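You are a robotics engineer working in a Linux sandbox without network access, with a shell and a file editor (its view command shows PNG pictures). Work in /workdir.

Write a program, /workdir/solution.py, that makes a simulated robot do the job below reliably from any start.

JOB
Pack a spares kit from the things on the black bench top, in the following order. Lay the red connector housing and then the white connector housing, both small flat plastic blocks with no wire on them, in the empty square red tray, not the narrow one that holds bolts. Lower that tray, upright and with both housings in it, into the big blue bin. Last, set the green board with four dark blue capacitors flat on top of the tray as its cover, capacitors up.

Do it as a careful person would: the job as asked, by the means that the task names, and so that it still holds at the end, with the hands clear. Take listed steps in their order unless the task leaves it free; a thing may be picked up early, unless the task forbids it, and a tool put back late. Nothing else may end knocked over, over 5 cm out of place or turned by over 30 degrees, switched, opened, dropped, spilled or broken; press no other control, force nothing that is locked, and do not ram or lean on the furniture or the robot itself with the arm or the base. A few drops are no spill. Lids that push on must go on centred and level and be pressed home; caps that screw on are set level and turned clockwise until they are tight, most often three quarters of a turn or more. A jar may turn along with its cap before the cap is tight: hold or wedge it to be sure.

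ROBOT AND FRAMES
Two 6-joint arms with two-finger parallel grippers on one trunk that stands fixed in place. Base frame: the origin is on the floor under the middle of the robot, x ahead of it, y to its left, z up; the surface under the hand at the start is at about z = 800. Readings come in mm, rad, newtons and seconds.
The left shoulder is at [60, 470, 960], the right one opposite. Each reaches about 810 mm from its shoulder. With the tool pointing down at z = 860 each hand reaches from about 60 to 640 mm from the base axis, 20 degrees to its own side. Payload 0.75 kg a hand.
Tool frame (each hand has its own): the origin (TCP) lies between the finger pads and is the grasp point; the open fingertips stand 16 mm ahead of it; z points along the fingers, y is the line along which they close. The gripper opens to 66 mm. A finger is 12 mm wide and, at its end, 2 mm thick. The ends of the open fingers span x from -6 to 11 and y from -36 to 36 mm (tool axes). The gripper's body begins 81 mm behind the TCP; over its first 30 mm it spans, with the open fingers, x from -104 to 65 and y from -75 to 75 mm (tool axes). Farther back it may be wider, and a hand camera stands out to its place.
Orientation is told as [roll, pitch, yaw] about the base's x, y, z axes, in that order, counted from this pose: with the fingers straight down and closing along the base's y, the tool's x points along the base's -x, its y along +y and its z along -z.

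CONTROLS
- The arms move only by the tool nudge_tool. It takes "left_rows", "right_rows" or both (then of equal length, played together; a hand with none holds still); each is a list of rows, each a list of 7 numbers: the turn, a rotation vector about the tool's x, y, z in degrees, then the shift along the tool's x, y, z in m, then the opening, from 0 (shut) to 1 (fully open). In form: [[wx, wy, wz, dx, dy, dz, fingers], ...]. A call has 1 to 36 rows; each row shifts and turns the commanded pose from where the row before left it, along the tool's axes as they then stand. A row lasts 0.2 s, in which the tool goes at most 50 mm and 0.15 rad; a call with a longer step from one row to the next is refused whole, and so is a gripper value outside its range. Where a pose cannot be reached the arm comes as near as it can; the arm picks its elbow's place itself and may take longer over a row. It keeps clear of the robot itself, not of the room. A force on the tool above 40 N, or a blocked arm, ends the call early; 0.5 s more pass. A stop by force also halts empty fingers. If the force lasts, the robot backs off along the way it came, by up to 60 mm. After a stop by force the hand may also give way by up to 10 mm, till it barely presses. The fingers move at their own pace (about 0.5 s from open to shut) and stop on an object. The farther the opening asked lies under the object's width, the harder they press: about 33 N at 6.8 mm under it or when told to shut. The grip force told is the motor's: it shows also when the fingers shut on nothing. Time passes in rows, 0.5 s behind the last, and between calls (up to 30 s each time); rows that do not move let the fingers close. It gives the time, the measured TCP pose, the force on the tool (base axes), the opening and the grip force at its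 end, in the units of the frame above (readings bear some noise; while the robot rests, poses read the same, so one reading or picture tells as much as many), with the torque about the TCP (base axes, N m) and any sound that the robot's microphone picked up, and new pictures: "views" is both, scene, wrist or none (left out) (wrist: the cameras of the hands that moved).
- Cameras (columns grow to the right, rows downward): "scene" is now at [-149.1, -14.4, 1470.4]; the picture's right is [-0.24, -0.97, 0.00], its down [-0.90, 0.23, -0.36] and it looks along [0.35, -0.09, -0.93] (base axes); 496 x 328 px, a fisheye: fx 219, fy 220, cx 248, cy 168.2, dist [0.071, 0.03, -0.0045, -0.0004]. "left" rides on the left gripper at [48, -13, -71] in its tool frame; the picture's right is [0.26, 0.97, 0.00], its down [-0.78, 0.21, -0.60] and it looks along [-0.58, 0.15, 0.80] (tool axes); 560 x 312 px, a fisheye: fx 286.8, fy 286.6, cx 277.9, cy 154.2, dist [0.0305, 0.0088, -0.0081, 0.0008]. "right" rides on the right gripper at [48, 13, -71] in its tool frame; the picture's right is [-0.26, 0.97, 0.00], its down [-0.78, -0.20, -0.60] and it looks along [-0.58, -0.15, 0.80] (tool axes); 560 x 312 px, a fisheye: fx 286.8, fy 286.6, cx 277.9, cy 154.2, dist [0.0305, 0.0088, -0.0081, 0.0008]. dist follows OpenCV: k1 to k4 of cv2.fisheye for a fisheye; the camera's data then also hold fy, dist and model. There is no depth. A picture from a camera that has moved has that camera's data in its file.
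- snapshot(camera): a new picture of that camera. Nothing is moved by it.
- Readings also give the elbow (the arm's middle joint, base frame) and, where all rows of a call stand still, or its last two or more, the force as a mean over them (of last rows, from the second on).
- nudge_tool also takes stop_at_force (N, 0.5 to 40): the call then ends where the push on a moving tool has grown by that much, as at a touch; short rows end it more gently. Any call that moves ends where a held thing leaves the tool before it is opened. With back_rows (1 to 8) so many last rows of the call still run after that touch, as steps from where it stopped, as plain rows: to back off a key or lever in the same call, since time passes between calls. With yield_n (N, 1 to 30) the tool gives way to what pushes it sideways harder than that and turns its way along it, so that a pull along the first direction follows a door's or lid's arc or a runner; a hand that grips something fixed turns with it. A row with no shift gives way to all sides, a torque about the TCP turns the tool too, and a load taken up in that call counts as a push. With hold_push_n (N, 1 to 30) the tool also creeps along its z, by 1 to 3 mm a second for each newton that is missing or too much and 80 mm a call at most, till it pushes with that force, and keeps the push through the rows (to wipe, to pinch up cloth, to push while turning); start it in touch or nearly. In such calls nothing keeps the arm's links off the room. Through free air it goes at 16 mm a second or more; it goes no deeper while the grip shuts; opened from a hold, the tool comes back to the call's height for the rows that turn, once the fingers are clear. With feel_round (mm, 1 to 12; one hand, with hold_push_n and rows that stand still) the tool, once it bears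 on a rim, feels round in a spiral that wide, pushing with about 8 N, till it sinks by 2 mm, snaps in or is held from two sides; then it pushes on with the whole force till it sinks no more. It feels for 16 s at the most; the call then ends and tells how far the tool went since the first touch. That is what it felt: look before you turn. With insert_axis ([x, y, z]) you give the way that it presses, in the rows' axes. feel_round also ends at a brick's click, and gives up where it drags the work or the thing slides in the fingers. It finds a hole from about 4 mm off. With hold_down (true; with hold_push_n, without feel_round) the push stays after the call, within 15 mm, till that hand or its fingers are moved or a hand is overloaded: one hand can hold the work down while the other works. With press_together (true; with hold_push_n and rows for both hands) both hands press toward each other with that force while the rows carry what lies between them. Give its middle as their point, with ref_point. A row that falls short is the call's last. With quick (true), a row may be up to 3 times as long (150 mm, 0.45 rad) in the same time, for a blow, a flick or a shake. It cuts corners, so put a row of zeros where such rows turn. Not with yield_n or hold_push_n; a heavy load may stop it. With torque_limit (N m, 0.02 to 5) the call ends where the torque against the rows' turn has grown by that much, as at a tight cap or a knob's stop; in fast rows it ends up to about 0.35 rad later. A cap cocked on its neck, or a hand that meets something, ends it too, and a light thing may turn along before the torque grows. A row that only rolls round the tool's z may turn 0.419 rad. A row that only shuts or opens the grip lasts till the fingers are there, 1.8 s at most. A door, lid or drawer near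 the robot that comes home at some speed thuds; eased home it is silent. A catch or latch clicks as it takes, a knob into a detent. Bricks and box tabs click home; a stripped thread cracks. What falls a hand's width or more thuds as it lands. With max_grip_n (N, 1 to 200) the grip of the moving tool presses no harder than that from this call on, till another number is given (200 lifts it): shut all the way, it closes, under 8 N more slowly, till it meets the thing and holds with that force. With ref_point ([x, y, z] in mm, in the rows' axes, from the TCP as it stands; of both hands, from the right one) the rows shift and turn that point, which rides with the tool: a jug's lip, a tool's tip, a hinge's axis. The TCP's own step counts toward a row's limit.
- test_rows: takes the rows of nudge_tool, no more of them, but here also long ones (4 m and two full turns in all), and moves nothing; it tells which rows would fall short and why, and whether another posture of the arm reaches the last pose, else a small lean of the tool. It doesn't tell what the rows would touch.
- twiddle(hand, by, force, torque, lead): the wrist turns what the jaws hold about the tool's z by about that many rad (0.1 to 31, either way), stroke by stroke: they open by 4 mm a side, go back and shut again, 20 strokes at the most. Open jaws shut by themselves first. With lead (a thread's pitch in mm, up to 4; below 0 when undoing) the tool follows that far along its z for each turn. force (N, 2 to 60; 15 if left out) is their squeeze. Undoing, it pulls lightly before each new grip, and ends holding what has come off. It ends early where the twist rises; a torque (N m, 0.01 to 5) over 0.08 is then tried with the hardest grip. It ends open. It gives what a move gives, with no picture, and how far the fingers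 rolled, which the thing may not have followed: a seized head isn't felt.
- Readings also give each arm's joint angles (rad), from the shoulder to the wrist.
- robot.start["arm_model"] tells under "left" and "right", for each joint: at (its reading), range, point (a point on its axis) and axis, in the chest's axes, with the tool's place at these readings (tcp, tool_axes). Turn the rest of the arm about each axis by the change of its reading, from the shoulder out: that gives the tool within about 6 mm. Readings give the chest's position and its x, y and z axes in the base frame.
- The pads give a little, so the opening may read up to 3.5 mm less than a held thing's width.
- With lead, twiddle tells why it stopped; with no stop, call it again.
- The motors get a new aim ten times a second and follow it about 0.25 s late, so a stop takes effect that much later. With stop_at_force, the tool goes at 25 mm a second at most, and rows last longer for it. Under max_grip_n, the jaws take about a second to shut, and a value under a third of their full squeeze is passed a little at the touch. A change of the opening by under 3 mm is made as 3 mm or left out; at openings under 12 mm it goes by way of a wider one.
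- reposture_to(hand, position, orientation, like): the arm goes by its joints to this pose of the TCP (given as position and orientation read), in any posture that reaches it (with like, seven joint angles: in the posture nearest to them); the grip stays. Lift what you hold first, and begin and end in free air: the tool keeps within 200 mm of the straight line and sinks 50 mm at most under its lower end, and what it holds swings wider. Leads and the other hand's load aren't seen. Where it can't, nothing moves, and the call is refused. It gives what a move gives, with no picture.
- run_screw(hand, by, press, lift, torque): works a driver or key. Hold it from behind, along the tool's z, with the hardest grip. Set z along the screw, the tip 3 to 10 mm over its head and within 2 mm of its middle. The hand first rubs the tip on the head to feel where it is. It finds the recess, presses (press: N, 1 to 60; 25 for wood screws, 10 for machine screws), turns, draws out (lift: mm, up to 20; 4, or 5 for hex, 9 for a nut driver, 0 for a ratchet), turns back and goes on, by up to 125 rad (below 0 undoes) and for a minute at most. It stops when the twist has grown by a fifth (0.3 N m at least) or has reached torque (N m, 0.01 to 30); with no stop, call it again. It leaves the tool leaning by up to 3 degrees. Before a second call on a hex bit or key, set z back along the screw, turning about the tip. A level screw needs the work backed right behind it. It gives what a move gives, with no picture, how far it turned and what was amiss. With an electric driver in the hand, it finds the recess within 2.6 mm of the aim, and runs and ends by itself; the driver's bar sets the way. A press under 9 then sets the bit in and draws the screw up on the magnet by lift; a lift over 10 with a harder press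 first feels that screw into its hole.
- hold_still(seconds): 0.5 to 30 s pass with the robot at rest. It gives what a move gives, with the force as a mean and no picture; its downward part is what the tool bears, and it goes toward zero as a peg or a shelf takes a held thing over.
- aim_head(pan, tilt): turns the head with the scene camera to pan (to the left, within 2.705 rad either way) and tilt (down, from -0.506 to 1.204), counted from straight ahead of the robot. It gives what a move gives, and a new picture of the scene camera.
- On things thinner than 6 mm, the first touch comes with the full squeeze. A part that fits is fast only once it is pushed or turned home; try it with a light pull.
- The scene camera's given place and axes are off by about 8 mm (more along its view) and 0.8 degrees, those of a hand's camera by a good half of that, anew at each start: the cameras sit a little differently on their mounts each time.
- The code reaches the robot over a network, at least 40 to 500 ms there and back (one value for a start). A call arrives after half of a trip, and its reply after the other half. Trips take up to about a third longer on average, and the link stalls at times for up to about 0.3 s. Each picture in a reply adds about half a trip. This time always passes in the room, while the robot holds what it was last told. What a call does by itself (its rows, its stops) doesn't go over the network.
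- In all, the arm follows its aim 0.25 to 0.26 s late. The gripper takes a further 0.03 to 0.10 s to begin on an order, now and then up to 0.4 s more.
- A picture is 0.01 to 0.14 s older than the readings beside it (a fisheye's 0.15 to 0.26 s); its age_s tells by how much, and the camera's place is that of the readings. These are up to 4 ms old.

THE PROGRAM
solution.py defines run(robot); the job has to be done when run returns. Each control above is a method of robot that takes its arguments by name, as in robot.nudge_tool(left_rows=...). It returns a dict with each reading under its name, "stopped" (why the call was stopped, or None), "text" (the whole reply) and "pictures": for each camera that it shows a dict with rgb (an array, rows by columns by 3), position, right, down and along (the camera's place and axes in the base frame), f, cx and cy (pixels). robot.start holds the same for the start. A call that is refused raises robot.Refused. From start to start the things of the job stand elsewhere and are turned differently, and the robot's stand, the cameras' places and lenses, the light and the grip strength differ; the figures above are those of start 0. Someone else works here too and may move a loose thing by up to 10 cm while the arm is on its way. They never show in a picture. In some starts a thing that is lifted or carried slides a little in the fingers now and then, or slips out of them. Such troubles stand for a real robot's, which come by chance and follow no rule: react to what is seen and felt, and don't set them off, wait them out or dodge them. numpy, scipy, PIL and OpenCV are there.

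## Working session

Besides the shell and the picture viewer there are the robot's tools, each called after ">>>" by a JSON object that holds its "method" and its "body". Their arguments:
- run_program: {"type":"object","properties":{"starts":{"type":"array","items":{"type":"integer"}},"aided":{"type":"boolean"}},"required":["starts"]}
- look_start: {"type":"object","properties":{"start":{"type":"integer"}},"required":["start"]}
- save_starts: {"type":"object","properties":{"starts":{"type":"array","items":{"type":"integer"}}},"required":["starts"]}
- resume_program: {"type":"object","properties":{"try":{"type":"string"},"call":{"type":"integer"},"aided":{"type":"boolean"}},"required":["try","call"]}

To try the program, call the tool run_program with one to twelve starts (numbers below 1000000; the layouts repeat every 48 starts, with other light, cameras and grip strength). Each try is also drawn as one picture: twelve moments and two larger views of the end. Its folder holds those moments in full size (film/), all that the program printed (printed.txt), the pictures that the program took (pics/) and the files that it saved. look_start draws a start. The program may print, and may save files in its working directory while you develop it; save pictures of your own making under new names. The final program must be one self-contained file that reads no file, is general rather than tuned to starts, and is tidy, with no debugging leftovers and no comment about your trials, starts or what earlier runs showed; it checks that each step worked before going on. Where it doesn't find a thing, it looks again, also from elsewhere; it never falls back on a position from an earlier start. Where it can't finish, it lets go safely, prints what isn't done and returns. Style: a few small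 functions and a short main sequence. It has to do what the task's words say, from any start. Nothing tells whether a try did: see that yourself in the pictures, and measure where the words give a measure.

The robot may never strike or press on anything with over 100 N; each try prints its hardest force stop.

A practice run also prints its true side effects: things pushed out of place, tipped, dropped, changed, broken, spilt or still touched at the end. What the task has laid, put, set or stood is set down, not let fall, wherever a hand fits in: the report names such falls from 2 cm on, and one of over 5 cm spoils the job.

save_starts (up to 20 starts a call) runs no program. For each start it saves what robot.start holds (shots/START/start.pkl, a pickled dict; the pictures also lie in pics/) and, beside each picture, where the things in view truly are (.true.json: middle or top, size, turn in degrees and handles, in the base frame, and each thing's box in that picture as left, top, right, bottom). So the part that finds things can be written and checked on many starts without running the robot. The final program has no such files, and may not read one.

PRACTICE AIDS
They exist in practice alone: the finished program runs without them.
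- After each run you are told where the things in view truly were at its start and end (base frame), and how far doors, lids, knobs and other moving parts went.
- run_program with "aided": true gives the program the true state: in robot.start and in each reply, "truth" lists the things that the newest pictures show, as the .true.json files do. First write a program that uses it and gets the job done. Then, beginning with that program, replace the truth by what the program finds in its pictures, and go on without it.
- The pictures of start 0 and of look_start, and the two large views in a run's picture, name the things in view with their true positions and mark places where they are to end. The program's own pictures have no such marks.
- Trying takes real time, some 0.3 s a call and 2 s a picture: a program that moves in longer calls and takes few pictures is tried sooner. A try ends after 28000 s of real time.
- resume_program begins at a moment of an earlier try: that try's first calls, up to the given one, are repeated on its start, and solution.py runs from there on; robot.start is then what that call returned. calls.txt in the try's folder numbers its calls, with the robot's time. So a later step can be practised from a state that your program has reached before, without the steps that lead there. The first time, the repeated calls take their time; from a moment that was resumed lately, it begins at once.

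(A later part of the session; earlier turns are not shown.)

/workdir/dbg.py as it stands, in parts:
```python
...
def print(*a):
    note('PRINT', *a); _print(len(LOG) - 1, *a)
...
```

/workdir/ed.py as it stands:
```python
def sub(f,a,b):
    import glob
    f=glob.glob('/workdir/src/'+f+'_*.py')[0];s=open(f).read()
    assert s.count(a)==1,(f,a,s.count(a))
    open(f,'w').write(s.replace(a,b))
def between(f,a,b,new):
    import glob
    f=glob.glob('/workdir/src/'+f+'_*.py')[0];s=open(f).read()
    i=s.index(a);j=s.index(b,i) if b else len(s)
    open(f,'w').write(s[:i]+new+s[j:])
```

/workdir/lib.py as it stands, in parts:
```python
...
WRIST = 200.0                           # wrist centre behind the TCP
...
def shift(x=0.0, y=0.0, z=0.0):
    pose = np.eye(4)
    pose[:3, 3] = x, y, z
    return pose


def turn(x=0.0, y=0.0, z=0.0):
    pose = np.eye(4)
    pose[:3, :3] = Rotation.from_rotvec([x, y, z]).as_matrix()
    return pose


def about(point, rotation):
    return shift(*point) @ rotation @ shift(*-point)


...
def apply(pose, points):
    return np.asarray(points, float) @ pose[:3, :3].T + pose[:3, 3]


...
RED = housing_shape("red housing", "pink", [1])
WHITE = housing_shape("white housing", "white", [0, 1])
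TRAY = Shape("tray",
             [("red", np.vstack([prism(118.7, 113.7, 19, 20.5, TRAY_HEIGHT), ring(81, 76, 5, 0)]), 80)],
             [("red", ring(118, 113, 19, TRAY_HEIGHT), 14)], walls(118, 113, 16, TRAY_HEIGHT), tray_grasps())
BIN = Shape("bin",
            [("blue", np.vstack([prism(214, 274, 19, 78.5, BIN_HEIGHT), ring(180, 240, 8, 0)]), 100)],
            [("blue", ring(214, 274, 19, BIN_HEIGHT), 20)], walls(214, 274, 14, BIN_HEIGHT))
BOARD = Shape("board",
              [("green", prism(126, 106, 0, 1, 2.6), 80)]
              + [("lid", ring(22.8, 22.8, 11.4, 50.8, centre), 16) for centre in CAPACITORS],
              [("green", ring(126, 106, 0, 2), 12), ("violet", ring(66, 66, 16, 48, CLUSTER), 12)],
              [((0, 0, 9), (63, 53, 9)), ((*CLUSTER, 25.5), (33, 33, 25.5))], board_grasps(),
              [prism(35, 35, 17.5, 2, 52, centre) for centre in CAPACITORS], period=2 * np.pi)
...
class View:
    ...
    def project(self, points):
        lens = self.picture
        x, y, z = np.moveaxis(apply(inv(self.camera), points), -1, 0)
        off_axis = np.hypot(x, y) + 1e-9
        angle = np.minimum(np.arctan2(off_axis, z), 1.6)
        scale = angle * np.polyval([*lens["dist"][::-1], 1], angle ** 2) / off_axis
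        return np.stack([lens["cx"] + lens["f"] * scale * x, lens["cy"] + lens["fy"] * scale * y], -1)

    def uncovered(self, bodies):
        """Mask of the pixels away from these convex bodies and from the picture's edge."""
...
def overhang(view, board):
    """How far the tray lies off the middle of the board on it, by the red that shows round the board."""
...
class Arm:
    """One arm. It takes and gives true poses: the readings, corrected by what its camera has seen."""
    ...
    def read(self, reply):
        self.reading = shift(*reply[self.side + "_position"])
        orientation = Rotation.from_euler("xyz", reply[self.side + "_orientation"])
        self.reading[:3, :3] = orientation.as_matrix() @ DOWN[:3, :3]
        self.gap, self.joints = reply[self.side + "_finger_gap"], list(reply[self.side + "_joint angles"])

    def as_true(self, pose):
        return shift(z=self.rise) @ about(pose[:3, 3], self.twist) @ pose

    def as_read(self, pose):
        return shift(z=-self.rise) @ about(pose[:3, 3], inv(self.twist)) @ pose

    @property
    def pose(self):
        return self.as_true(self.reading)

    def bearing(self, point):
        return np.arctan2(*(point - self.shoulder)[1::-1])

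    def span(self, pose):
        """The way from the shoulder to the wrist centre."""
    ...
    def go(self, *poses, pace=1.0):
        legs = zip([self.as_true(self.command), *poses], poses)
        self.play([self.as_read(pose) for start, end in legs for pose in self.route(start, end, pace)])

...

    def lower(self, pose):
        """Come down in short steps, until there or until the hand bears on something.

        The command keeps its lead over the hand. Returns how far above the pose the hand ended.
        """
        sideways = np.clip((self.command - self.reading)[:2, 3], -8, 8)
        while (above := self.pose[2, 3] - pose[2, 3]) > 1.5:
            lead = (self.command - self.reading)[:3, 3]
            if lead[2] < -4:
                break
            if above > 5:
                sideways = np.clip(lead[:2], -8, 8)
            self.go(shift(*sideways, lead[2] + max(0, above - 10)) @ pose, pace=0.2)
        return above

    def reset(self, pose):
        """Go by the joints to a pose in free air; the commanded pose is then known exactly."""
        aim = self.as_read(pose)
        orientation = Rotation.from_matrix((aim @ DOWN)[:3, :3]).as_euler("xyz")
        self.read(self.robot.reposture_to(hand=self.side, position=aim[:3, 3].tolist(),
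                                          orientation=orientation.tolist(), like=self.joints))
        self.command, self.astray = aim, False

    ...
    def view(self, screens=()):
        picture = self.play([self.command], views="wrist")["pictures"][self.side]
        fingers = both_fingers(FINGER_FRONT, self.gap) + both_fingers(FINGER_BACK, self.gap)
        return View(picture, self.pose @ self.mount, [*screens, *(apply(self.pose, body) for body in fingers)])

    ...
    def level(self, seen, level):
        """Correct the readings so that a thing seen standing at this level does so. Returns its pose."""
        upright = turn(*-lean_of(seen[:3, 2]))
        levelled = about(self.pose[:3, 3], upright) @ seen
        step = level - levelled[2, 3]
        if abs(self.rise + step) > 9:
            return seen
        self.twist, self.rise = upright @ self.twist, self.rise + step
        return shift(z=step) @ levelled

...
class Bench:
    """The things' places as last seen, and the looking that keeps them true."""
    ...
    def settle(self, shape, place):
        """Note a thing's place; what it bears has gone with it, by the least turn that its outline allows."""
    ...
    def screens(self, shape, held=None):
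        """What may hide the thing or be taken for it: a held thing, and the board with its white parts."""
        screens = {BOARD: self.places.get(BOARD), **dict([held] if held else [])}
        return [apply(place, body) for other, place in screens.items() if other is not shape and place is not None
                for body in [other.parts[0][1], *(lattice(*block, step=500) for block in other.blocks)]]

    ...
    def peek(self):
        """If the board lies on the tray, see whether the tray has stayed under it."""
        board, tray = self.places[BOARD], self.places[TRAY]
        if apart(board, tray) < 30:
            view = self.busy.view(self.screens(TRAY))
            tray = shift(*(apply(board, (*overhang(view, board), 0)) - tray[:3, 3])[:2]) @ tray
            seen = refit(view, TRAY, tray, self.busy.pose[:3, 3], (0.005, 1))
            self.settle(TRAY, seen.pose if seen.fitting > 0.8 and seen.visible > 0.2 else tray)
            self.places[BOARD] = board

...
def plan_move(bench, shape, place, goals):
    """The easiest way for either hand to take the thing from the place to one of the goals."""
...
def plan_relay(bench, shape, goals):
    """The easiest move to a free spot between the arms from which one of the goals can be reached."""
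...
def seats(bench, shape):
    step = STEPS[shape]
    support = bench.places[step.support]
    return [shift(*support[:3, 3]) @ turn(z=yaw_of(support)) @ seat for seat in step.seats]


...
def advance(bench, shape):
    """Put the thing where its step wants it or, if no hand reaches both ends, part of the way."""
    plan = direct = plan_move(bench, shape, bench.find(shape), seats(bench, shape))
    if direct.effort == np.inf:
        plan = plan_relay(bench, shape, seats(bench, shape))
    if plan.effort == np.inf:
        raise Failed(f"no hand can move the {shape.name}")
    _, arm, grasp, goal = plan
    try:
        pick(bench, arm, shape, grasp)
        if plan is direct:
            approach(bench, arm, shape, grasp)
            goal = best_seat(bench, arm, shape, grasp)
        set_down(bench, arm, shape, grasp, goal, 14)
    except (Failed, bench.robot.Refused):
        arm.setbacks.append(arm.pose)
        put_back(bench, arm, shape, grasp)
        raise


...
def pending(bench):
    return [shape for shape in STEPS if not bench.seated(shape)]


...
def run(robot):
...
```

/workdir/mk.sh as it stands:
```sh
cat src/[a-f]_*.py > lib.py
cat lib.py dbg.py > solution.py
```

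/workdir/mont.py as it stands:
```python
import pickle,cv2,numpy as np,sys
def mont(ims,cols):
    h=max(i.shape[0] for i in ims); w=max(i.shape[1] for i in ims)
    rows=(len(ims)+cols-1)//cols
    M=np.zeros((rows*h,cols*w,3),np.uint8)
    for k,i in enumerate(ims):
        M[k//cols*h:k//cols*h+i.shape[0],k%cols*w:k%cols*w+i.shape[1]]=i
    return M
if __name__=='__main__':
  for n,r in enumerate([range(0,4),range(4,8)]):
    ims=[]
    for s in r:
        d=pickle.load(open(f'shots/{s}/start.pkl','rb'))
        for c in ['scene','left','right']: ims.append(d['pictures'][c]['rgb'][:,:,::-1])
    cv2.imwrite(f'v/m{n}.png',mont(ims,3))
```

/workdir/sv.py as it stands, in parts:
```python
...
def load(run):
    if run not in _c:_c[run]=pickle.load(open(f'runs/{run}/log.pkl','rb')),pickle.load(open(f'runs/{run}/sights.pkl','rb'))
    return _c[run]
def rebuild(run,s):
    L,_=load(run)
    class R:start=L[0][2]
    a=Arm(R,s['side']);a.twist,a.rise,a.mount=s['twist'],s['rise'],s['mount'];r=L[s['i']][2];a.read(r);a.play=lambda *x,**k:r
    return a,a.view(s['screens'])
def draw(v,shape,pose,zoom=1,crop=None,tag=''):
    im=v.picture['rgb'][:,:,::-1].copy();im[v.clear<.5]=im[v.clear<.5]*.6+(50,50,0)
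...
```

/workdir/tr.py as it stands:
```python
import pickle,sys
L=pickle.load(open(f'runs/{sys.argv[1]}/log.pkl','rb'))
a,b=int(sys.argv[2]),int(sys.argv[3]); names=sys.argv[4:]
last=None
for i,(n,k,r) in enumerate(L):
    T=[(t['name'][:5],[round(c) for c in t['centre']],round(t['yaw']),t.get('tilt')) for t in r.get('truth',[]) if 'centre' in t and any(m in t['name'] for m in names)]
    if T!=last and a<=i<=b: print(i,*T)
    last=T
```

```bash
cd /workdir && cat > e1.py <<'E'
from ed import *
between('d','    def as_true(self, pose):','    @property','''    def swing(self, pose):
        """The turn of the whole arm about its shoulder."""
        return turn(z=self.bearing(apply(pose, (0, 0, -WRIST))))

    def error(self, pose):
        """What takes a read pose to the true one. It stems from the joints, and so swings round with the arm."""
        swing = self.swing(pose)
        return shift(z=self.rise) @ about(pose[:3, 3], swing @ self.twist @ swing.T)

    def as_true(self, pose):
        return self.error(pose) @ pose

    def as_read(self, pose):
        return inv(self.error(inv(self.error(pose)) @ pose)) @ pose

''')
sub('d','''        self.twist, self.rise = upright @ self.twist, self.rise + step
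''','''        swing = self.swing(self.reading)
        self.twist, self.rise = swing.T @ upright @ swing @ self.twist, self.rise + step
''')
sub('a','''    pose[:3, :3] = Rotation.from_rotvec([x, y, z]).as_matrix()
''','''    pose[:3, :3] = cv2.Rodrigues(np.array([x, y, z], float))[0]
''')
E
PYTHONPATH=. python3 e1.py && sh mk.sh
python3 - <<'E'
s=open('/workdir/sv.py').read()
s=s.replace("a.read(r);a.play","a.read(r)\n    if int(run[:3])<=17: a.twist=a.swing(a.reading).T@a.twist@a.swing(a.reading)\n    a.play")
open('/workdir/sv.py','w').write(s)
E
cat t_plan.py
```

```text
from lib import *
import pickle,json,glob,time,sys
np.set_printoptions(suppress=True,precision=0)
for s in range(int(sys.argv[1]),int(sys.argv[2])):
    st=pickle.load(open(f'shots/{s}/start.pkl','rb'))
    T=json.load(open(glob.glob(f'shots/{s}/pics/*scene.true.json')[0]))
    class R:start=st
    arms=[Arm(R,'left'),Arm(R,'right')];b=Bench(R,arms)
    T=T if isinstance(T,list) else T['things']
    def P(t):return shift(*t['centre'][:2],800)@turn(z=np.radians(t['yaw']))
    g=lambda n:[t for t in T if t['name']==n and 'centre' in t]
    try:
        h=g('connector housing')
        b.places={BIN:P(g('blue rework bin')[0]),TRAY:P(g('red connector tray')[0]),BOARD:P(g('capacitor board')[0]),RED:P(h[0]),WHITE:P(h[1])}
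    except IndexError:print(s,'missing');continue
    b.front=min(p[0,3]-q.size[1]/3 for q,p in b.places.items())
    o=['f%d'%b.front];t0=time.time()
    for _ in range(9):
        if not pending(b):break
        sh=pending(b)[0];p=plan_move(b,sh,b.places[sh],seats(b,sh));rel=p.effort==np.inf
        if rel:p=plan_relay(b,sh,seats(b,sh))
        if p.effort==np.inf:o.append('NOPLAN '+sh.name);break
        o.append('%s%s:%s %.1f l%.0f o%d s%d/%d%s'%(sh.name[:2],'~' if rel else '',p.arm.side[0],p.effort,np.degrees(tilt_of(p.grasp.pose@DOWN)),p.grasp.opening,norm(p.arm.span(b.places[sh]@p.grasp.pose)),norm(p.arm.span(p.goal@p.grasp.pose)),p.goal[:2,3] if rel else ''))
        b.settle(sh,p.goal)
    print(s,'%.0fs'%(time.time()-t0),' | '.join(x for x in o if '~' in x or x[:2] in('bo','NO') or x[0]=='f'))
```

```bash
cd /workdir && grep -n "def swing" -A16 src/d_arm.py && grep -n Rodrigues src/a_geom.py && cat > t_plan2.py <<'E'
from lib import *
import pickle,json,glob,time,sys
np.set_printoptions(suppress=True,precision=0)
for s in map(int,sys.argv[1:]):
    st=pickle.load(open(f'shots/{s}/start.pkl','rb'))
    T=json.load(open(glob.glob(f'shots/{s}/pics/*scene.true.json')[0]))
    class R:start=st
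    arms=[Arm(R,'left'),Arm(R,'right')];b=Bench(R,arms)
    T=T if isinstance(T,list) else T['things']
    def P(t):return shift(*t['centre'][:2],800)@turn(z=np.radians(t['yaw']))
    g=lambda n:[t for t in T if t['name']==n and 'centre' in t]
    try:
        h=g('connector housing')
        b.places={BIN:P(g('blue rework bin')[0]),TRAY:P(g('red connector tray')[0]),BOARD:P(g('capacitor board')[0]),RED:P(h[0]),WHITE:P(h[1])}
    except IndexError:print(s,'missing');continue
    b.front=min(p[0,3]-q.size[1]/3 for q,p in b.places.items())
    o=[];t0=time.time()
    for _ in range(9):
        if not pending(b):break
        sh=pending(b)[0];p=d=plan_move(b,sh,b.places[sh],seats(b,sh));r=None
        if d.effort>5: r=plan_relay(b,sh,seats(b,sh)); p=min(d,r,key=lambda p:p.effort)
        if p.effort==np.inf:o.append('NOPLAN '+sh.name);break
        o.append('%s %.1f%s'%(sh.name[:2],d.effort,'' if r is None else '/%.1f'%r.effort))
        b.settle(sh,p.goal)
    print(s,'%.0fs'%(time.time()-t0),' | '.join(o),flush=True)
E
(timeout 560 python3 t_plan2.py $(seq 0 15) > p1.txt &  timeout 560 python3 t_plan2.py $(seq 31 -1 16) > p2.txt; wait); cat p1.txt p2.txt
```

```text
23:    def swing(self, pose):
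24-        """The turn of the whole arm about its shoulder."""
25-        return turn(z=self.bearing(apply(pose, (0, 0, -WRIST))))
26-
27-    def error(self, pose):
28-        """What takes a read pose to the true one. It stems from the joints, and so swings round with the arm."""
29-        swing = self.swing(pose)
30-        return shift(z=self.rise) @ about(pose[:3, 3], swing @ self.twist @ swing.T)
31-
32-    def as_true(self, pose):
33-        return self.error(pose) @ pose
34-
35-    def as_read(self, pose):
36-        return inv(self.error(inv(self.error(pose)) @ pose)) @ pose
37-
38-    @property
39-    def pose(self):
47:    pose[:3, :3] = cv2.Rodrigues(np.array([x, y, z], float))[0]
0 19s re inf/6.4 | re 3.3 | wh 4.8 | tr 1.9 | bo inf/5.2 | bo 1.7
1 9s re 3.7 | wh 2.6 | tr inf/3.3 | tr 1.4 | bo inf/4.6 | bo 1.7
2 4s re 2.7 | wh 4.4 | tr 3.7 | bo inf/3.1 | bo 1.2
3 3s re 3.2 | wh 3.6 | tr 2.1 | bo inf/5.1 | bo 1.8
4 3s re 3.7 | wh 4.6 | tr 1.8 | bo inf/4.1 | bo 1.3
5 3s re 3.2 | wh 3.8 | tr 3.5 | bo inf/7.0 | bo 3.7
6 3s re 3.7 | wh 3.7 | tr 1.8 | bo inf/5.4 | bo 2.0
7 4s re 3.3 | wh 3.5 | tr 1.8 | bo inf/5.9 | bo 2.0
8 39s re 2.6 | wh 5.6/5.7 | tr inf/2.3 | tr 1.3 | bo inf/3.2 | bo 1.1
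9 3s re 4.1 | wh 4.9 | tr 2.4 | bo inf/6.5 | bo 2.2
10 3s re 2.9 | wh 4.6 | tr 2.0 | bo inf/3.1 | bo 1.2
11 8s re 3.0 | wh 3.1 | tr inf/4.8 | tr 2.0 | bo inf/4.6 | bo 2.4
12 24s re 3.5 | wh 5.9/7.8 | tr 3.4 | bo inf/5.0 | bo 1.7
13 25s re 4.6 | wh 5.3/7.2 | tr 1.7 | bo inf/4.9 | bo 1.4
14 3s re 2.5 | wh 3.2 | tr 4.8 | bo inf/5.9 | bo 3.7
15 3s re 4.0 | wh 2.7 | tr 2.4 | bo inf/4.4 | bo 1.5
31 3s re 3.9 | wh 3.8 | tr 1.9 | bo inf/5.7 | bo 1.7
30 8s re 5.0 | wh 4.8 | tr 5.8/4.3 | tr 1.7 | bo inf/4.9 | bo 2.1
29 4s re 3.0 | wh 2.8 | tr 1.8 | bo inf/3.4 | bo 1.2
28 3s re 2.0 | wh 4.4 | tr 2.2 | bo inf/4.2 | bo 1.1
27 37s re 5.4/6.8 | wh 5.2/7.6 | tr 3.3 | bo inf/5.1 | bo 2.0
26 4s re 2.5 | wh 3.6 | tr 4.0 | bo inf/3.8 | bo 1.7
25 24s re 5.4/5.8 | wh 4.2 | tr 2.0 | bo inf/4.9 | bo 1.9
24 4s re 3.2 | wh 3.4 | tr 3.2 | bo inf/4.6 | bo 1.6
23 3s re 4.5 | wh 3.9 | tr 2.6 | bo inf/4.3 | bo 1.4
22 9s re 2.5 | wh 3.4 | tr 5.1/3.1 | tr 2.3 | bo inf/4.2 | bo 1.4
21 28s re 2.9 | wh 6.0/6.6 | tr 4.7 | bo inf/5.2 | bo 1.9
20 3s re 3.1 | wh 4.2 | tr 2.2 | bo inf/3.2 | bo 1.1
19 3s re 2.6 | wh 3.8 | tr 2.4 | bo inf/4.2 | bo 1.9
18 19s re 3.6 | wh 6.2/8.6 | tr 3.1 | bo inf/4.2 | bo 2.0
17 2s re 4.3 | wh 5.0 | tr 4.4 | bo inf/8.5 | bo 4.0
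16 3s re 4.0 | wh 5.0 | tr 1.5 | bo inf/3.3 | bo 1.2
```

```bash
cd /workdir && python3 - <<'E'
import glob,re,numpy as np
rows=[]
for f in sorted(glob.glob('runs/01[467]_*/notes.txt')):
    N=open(f).read().split('\n'); cur=None
    for k,l in enumerate(N):
        if 'PICK' in l: cur=l
        if ' lower ' in l and cur and 'housing' in cur:
            m=re.findall(r'\[([^\]]*)\]',l); to=np.array(m[1].split(),float); lead=np.array(m[2].split(),float)
            gap=N[k+1].split('gap')[-1].split()[0]
            rows.append((lead[2],to[2],int(l.split('calls')[1].split()[0]),f[7:16],cur.split('lean')[1].split()[0],gap)); cur=None
rows.sort()
print(len(rows)); 
for r in rows[:14]: print(*r)
a=np.array([r[:3] for r in rows]); print(np.percentile(a,[10,25,50,75,90],axis=0))
print([r for r in rows if float(r[5])<4])
E
```

```text
71
-4.9 1.5 7 7_start28 24 0.0
-0.7 0.2 3 7_start28 24 26.8
-0.6 -0.3 3 4_start11 24 26.8
-0.2 -0.2 3 4_start11 13 13.0
0.0 0.3 3 4_start9/ 34 12.9
0.0 0.6 3 6_start21 24 12.8
0.1 0.4 3 7_start24 13 26.7
0.1 1.2 3 7_start31 13 26.7
0.7 0.5 3 6_start11 24 13.0
0.9 0.3 3 4_start14 24 26.8
1.0 -0.8 3 4_start15 13 12.9
1.0 -0.8 3 6_start11 13 13.0
1.0 0.6 3 6_start10 34 12.8
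1.1 0.5 3 7_start24 24 12.8
[[ 0.1  -0.6   2.  ]
 [ 1.55 -0.15  3.  ]
 [ 2.7   0.3   3.  ]
 [ 4.8   0.6   3.  ]
 [ 6.7   1.    3.  ]]
[(np.float64(-4.9), np.float64(1.5), 7, '7_start28', '24', '0.0')]
```

```bash
cd /workdir && cat > e1.py <<'E'
from ed import *
between('d','    def lower(self, pose):','    def reset(','''    def lower(self, pose):
        """Come down in short steps, until there or until the hand bears on something, and then ease off.

        The command keeps its lead over the hand. Returns how far above the pose the hand ended.
        """
        sideways = np.clip(self.lead[:2], -8, 8)
        while (above := self.pose[2, 3] - pose[2, 3]) > 1.5 and self.lead[2] > -4:
            if above > 5:
                sideways = np.clip(self.lead[:2], -8, 8)
            self.go(shift(*sideways, self.lead[2] + max(0, above - 10)) @ pose, pace=0.2)
        if self.lead[2] < -2:
            self.go(shift(z=4 - self.lead[2]) @ self.as_true(self.command))
        return above

''')
sub('d','''    def bearing(self, point):''','''    @property
    def lead(self):
        return (self.command - self.reading)[:3, 3]

    def bearing(self, point):''')
sub('f','''    if direct.effort == np.inf:
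        plan = plan_relay(bench, shape, seats(bench, shape))
''','''    if direct.effort > 7:
        plan = min(direct, plan_relay(bench, shape, seats(bench, shape)), key=lambda option: option.effort)
''')
sub('f','arm.setbacks.append(arm.pose)','arm.setbacks += [arm.pose, goal @ grasp.pose]')
sub('f','if no hand reaches both ends, part of the way','if no hand reaches both ends with ease, part of the way')
E
PYTHONPATH=. python3 e1.py && sh mk.sh; tail -22 runs/017_start22/notes.txt | sed 's/ tw \[.*//; s/  */ /g' | cut -c1-160; python3 tr.py 017_start22 150 400 "connector tray" "capacitor board" | tail -8; cat t_peek.py
```

```text
124 carry underside [43, 55] lead [ 0.9 -3.4 11.1] gap 57.5
130 lower l from [-1.7 2.9 22.1] to [ 1.7 -2. 3.5] lead [ 1.7 -4. -5.1] calls 5 stretch 529
131 grip 66.0 gap 66.0 force 0.0
135 sight r bin r130 first 1.00/0.55 best 1.00/0.55 at [ 342.6 -338.8 800. ] yaw 136.1 tilt 0.0 moved 0.8 err [-4.4 9.2] 1.1
137 sight l board r130 first 0.97/0.85 best 0.97/0.85 at [317.6 17.2 800. ] yaw 89.2 tilt 0.0 moved 6.2 err [-3.4 -7.8] 1.2
140 sight r tray r130 first 1.00/0.96 best 1.00/0.96 at [ 318.3 -364.3 804. ] yaw -132.4 tilt 0.0 moved 0.4 err [-1.7 7.7] 0.6
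141 sight r red h r130 first 0.95/1.00 best 0.95/1.00 at [ 310.9 -370. 807. ] yaw 47.4 tilt 0.0 moved 0.3 err [-0.1 9. ] -0.6
142 sight r white r130 first 1.00/1.00 best 1.00/1.00 at [ 326.6 -352.6 806. ] yaw 138.4 tilt 0.1 moved 0.4 err [-1.4 8.4] 0.4
144 sight l board r130 first 0.96/0.85 best 0.96/0.85 at [318.1 17.1 800. ] yaw 89.2 tilt 0.0 moved 0.6 err [-2.9 -7.9] 1.2
144 PICK right board grasp [0] lean 0 open 66.0 t 256.2
148 sight r board r0 first 0.90/0.76 best 0.90/0.76 at [317. 16.4 797.7] yaw 88.1 tilt 3.6 moved 1.3 err [-4. -8.6] 0.1
152 lower r from [-0.1 -4.2 39.9] to [-0.5 -0.5 -0.3] lead [0.7 1.8 3.2] calls 4 stretch 537
153 grip 0 gap 61.6 force 32.8
155 carry underside [90, 121] lead [-0.3 -0.3 2.8] gap 61.4
156 mismatch 0.05
157 carry underside [119] lead [5. 6.4 4.6] gap 61.4
161 lower r from [-1.6 -1.8 28.5] to [0.8 0.7 0.1] lead [0.8 1.3 0.1] calls 3 stretch 281
162 grip 66.0 gap 66.0 force 0.0
165 sight r bin r130 first 1.00/0.55 best 1.00/0.55 at [ 343.3 -339.4 800. ] yaw 135.9 tilt 0.0 moved 0.9 err [-3.7 8.6] 0.9
167 sight r board r130 first 0.91/0.95 best 0.91/0.95 at [ 318. -357. 826.] yaw 50.2 tilt 0.0 moved 7.8 err [-2. 7.] 1.2
168 overhang [0. 0.]
168 END t 296.6 cpu 16
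154 ('red c', [320, -372, 815], 47, 0) ('capac', [322, 25, 914], 86, 5)
155 ('red c', [320, -372, 815], 47, 0) ('capac', [255, -445, 949], 47, 4)
157 ('red c', [320, -372, 815], 47, 0) ('capac', [317, -376, 947], 48, 3)
158 ('red c', [320, -372, 815], 47, 0) ('capac', [320, -369, 882], 49, 2)
159 ('red c', [320, -372, 815], 47, 0) ('capac', [321, -367, 872], 49, 2)
160 ('red c', [320, -372, 815], 47, 0) ('capac', [321, -366, 862], 49, 2)
161 ('red c', [321, -372, 816], 47, 2) ('capac', [321, -365, 853], 50, 2)
162 ('red c', [320, -372, 815], 47, 0) ('capac', [320, -364, 851], 49, 0)
from sv import *
import glob,sv
np.set_printoptions(suppress=True,precision=1)
def rel(b,t): l=inv(b)@t; return np.r_[l[:2,3],np.degrees(wrap(yaw_of(l),np.pi))]
for pre in sys.argv[1:]:
  for d in sorted(glob.glob('runs/'+pre+'_*')):
    run=d[5:]; sv._c.clear(); L,S=load(run); bel={}
    for s in S:
        if s['place'] is None: continue
        bel[SH[s['shape']]]=s['place']
        if s['shape']!='board' or not s['reach'] or s['place'][2,3]<815: continue
        T={t['name']:t for t in L[s['i']][2]['truth'] if 'centre' in t}
        if 'capacitor board' not in T or 'red connector tray' not in T: continue
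        P=lambda t:shift(*t['centre'])@turn(z=np.radians(t['yaw']))
        a,v=rebuild(run,s); B=Bench(None,[a]); B.places=dict(bel); b=s['place']
        o=overhang(v,b); old=bel[TRAY]
        p=B.sight(a,TRAY,old)
        print(run,s['i'],'true',rel(P(T['capacitor board']),P(T['red connector tray'])),'old',rel(b,old),'over',o,'sight',None if p is None else rel(b,p))
```

```bash
cd /workdir && python3 - <<'E'
from sv import *
L,S=load('017_start22'); s=dict([s for s in S if s['i']==167][0]); b=s['place']
class R:start=L[0][2]
B=Bench(None,[]); B.places={BOARD:b}
s['screens']=B.screens(TRAY); s['i']=168
a,v=rebuild('017_start22',s)
im1=draw(v,TRAY,None,3); s['screens']=[]; a,v2=rebuild('017_start22',s); im2=draw(v2,TRAY,None,3)
c=(v.project(b[:3,3])*3).astype(float)
print(overhang(v,b),overhang(v2,b))
cv2.imwrite('v/a.png',np.hstack([cv2.getRectSubPix(i,(640,640),tuple(c)) for i in (im1,im2)]))
E
```

```text
[0. 0.] [-4.65 -3.15]
```

View /workdir/v/a.png

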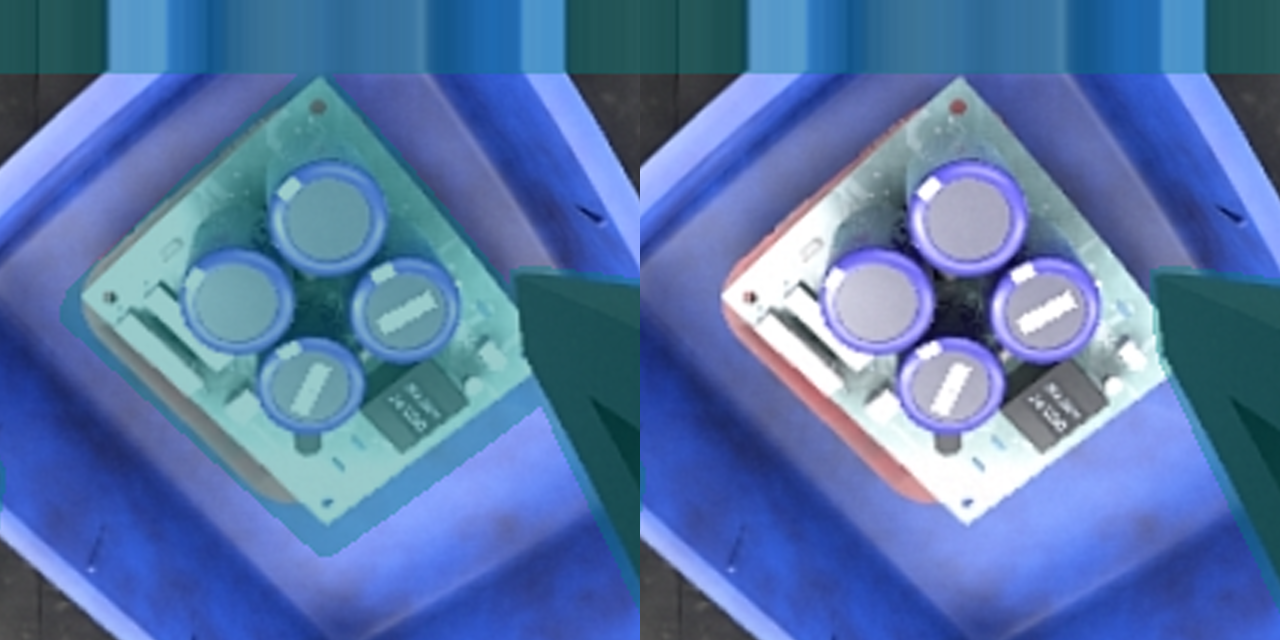

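```bash
cd /workdir && cat > e1.py <<'E'
from ed import *
sub('e','''            view = self.busy.view(self.screens(TRAY))
            tray = shift(*(apply(board, (*overhang(view, board), 0)) - tray[:3, 3])[:2]) @ tray
''','''            view = self.busy.view()
            tray = shift(*(apply(board, (*overhang(view, board), 0)) - tray[:3, 3])[:2]) @ tray
            view.clear *= view.uncovered(self.screens(TRAY))
''')
E
PYTHONPATH=. python3 e1.py && sh mk.sh && python3 -c "import solution"
```

```text
(no output)
```

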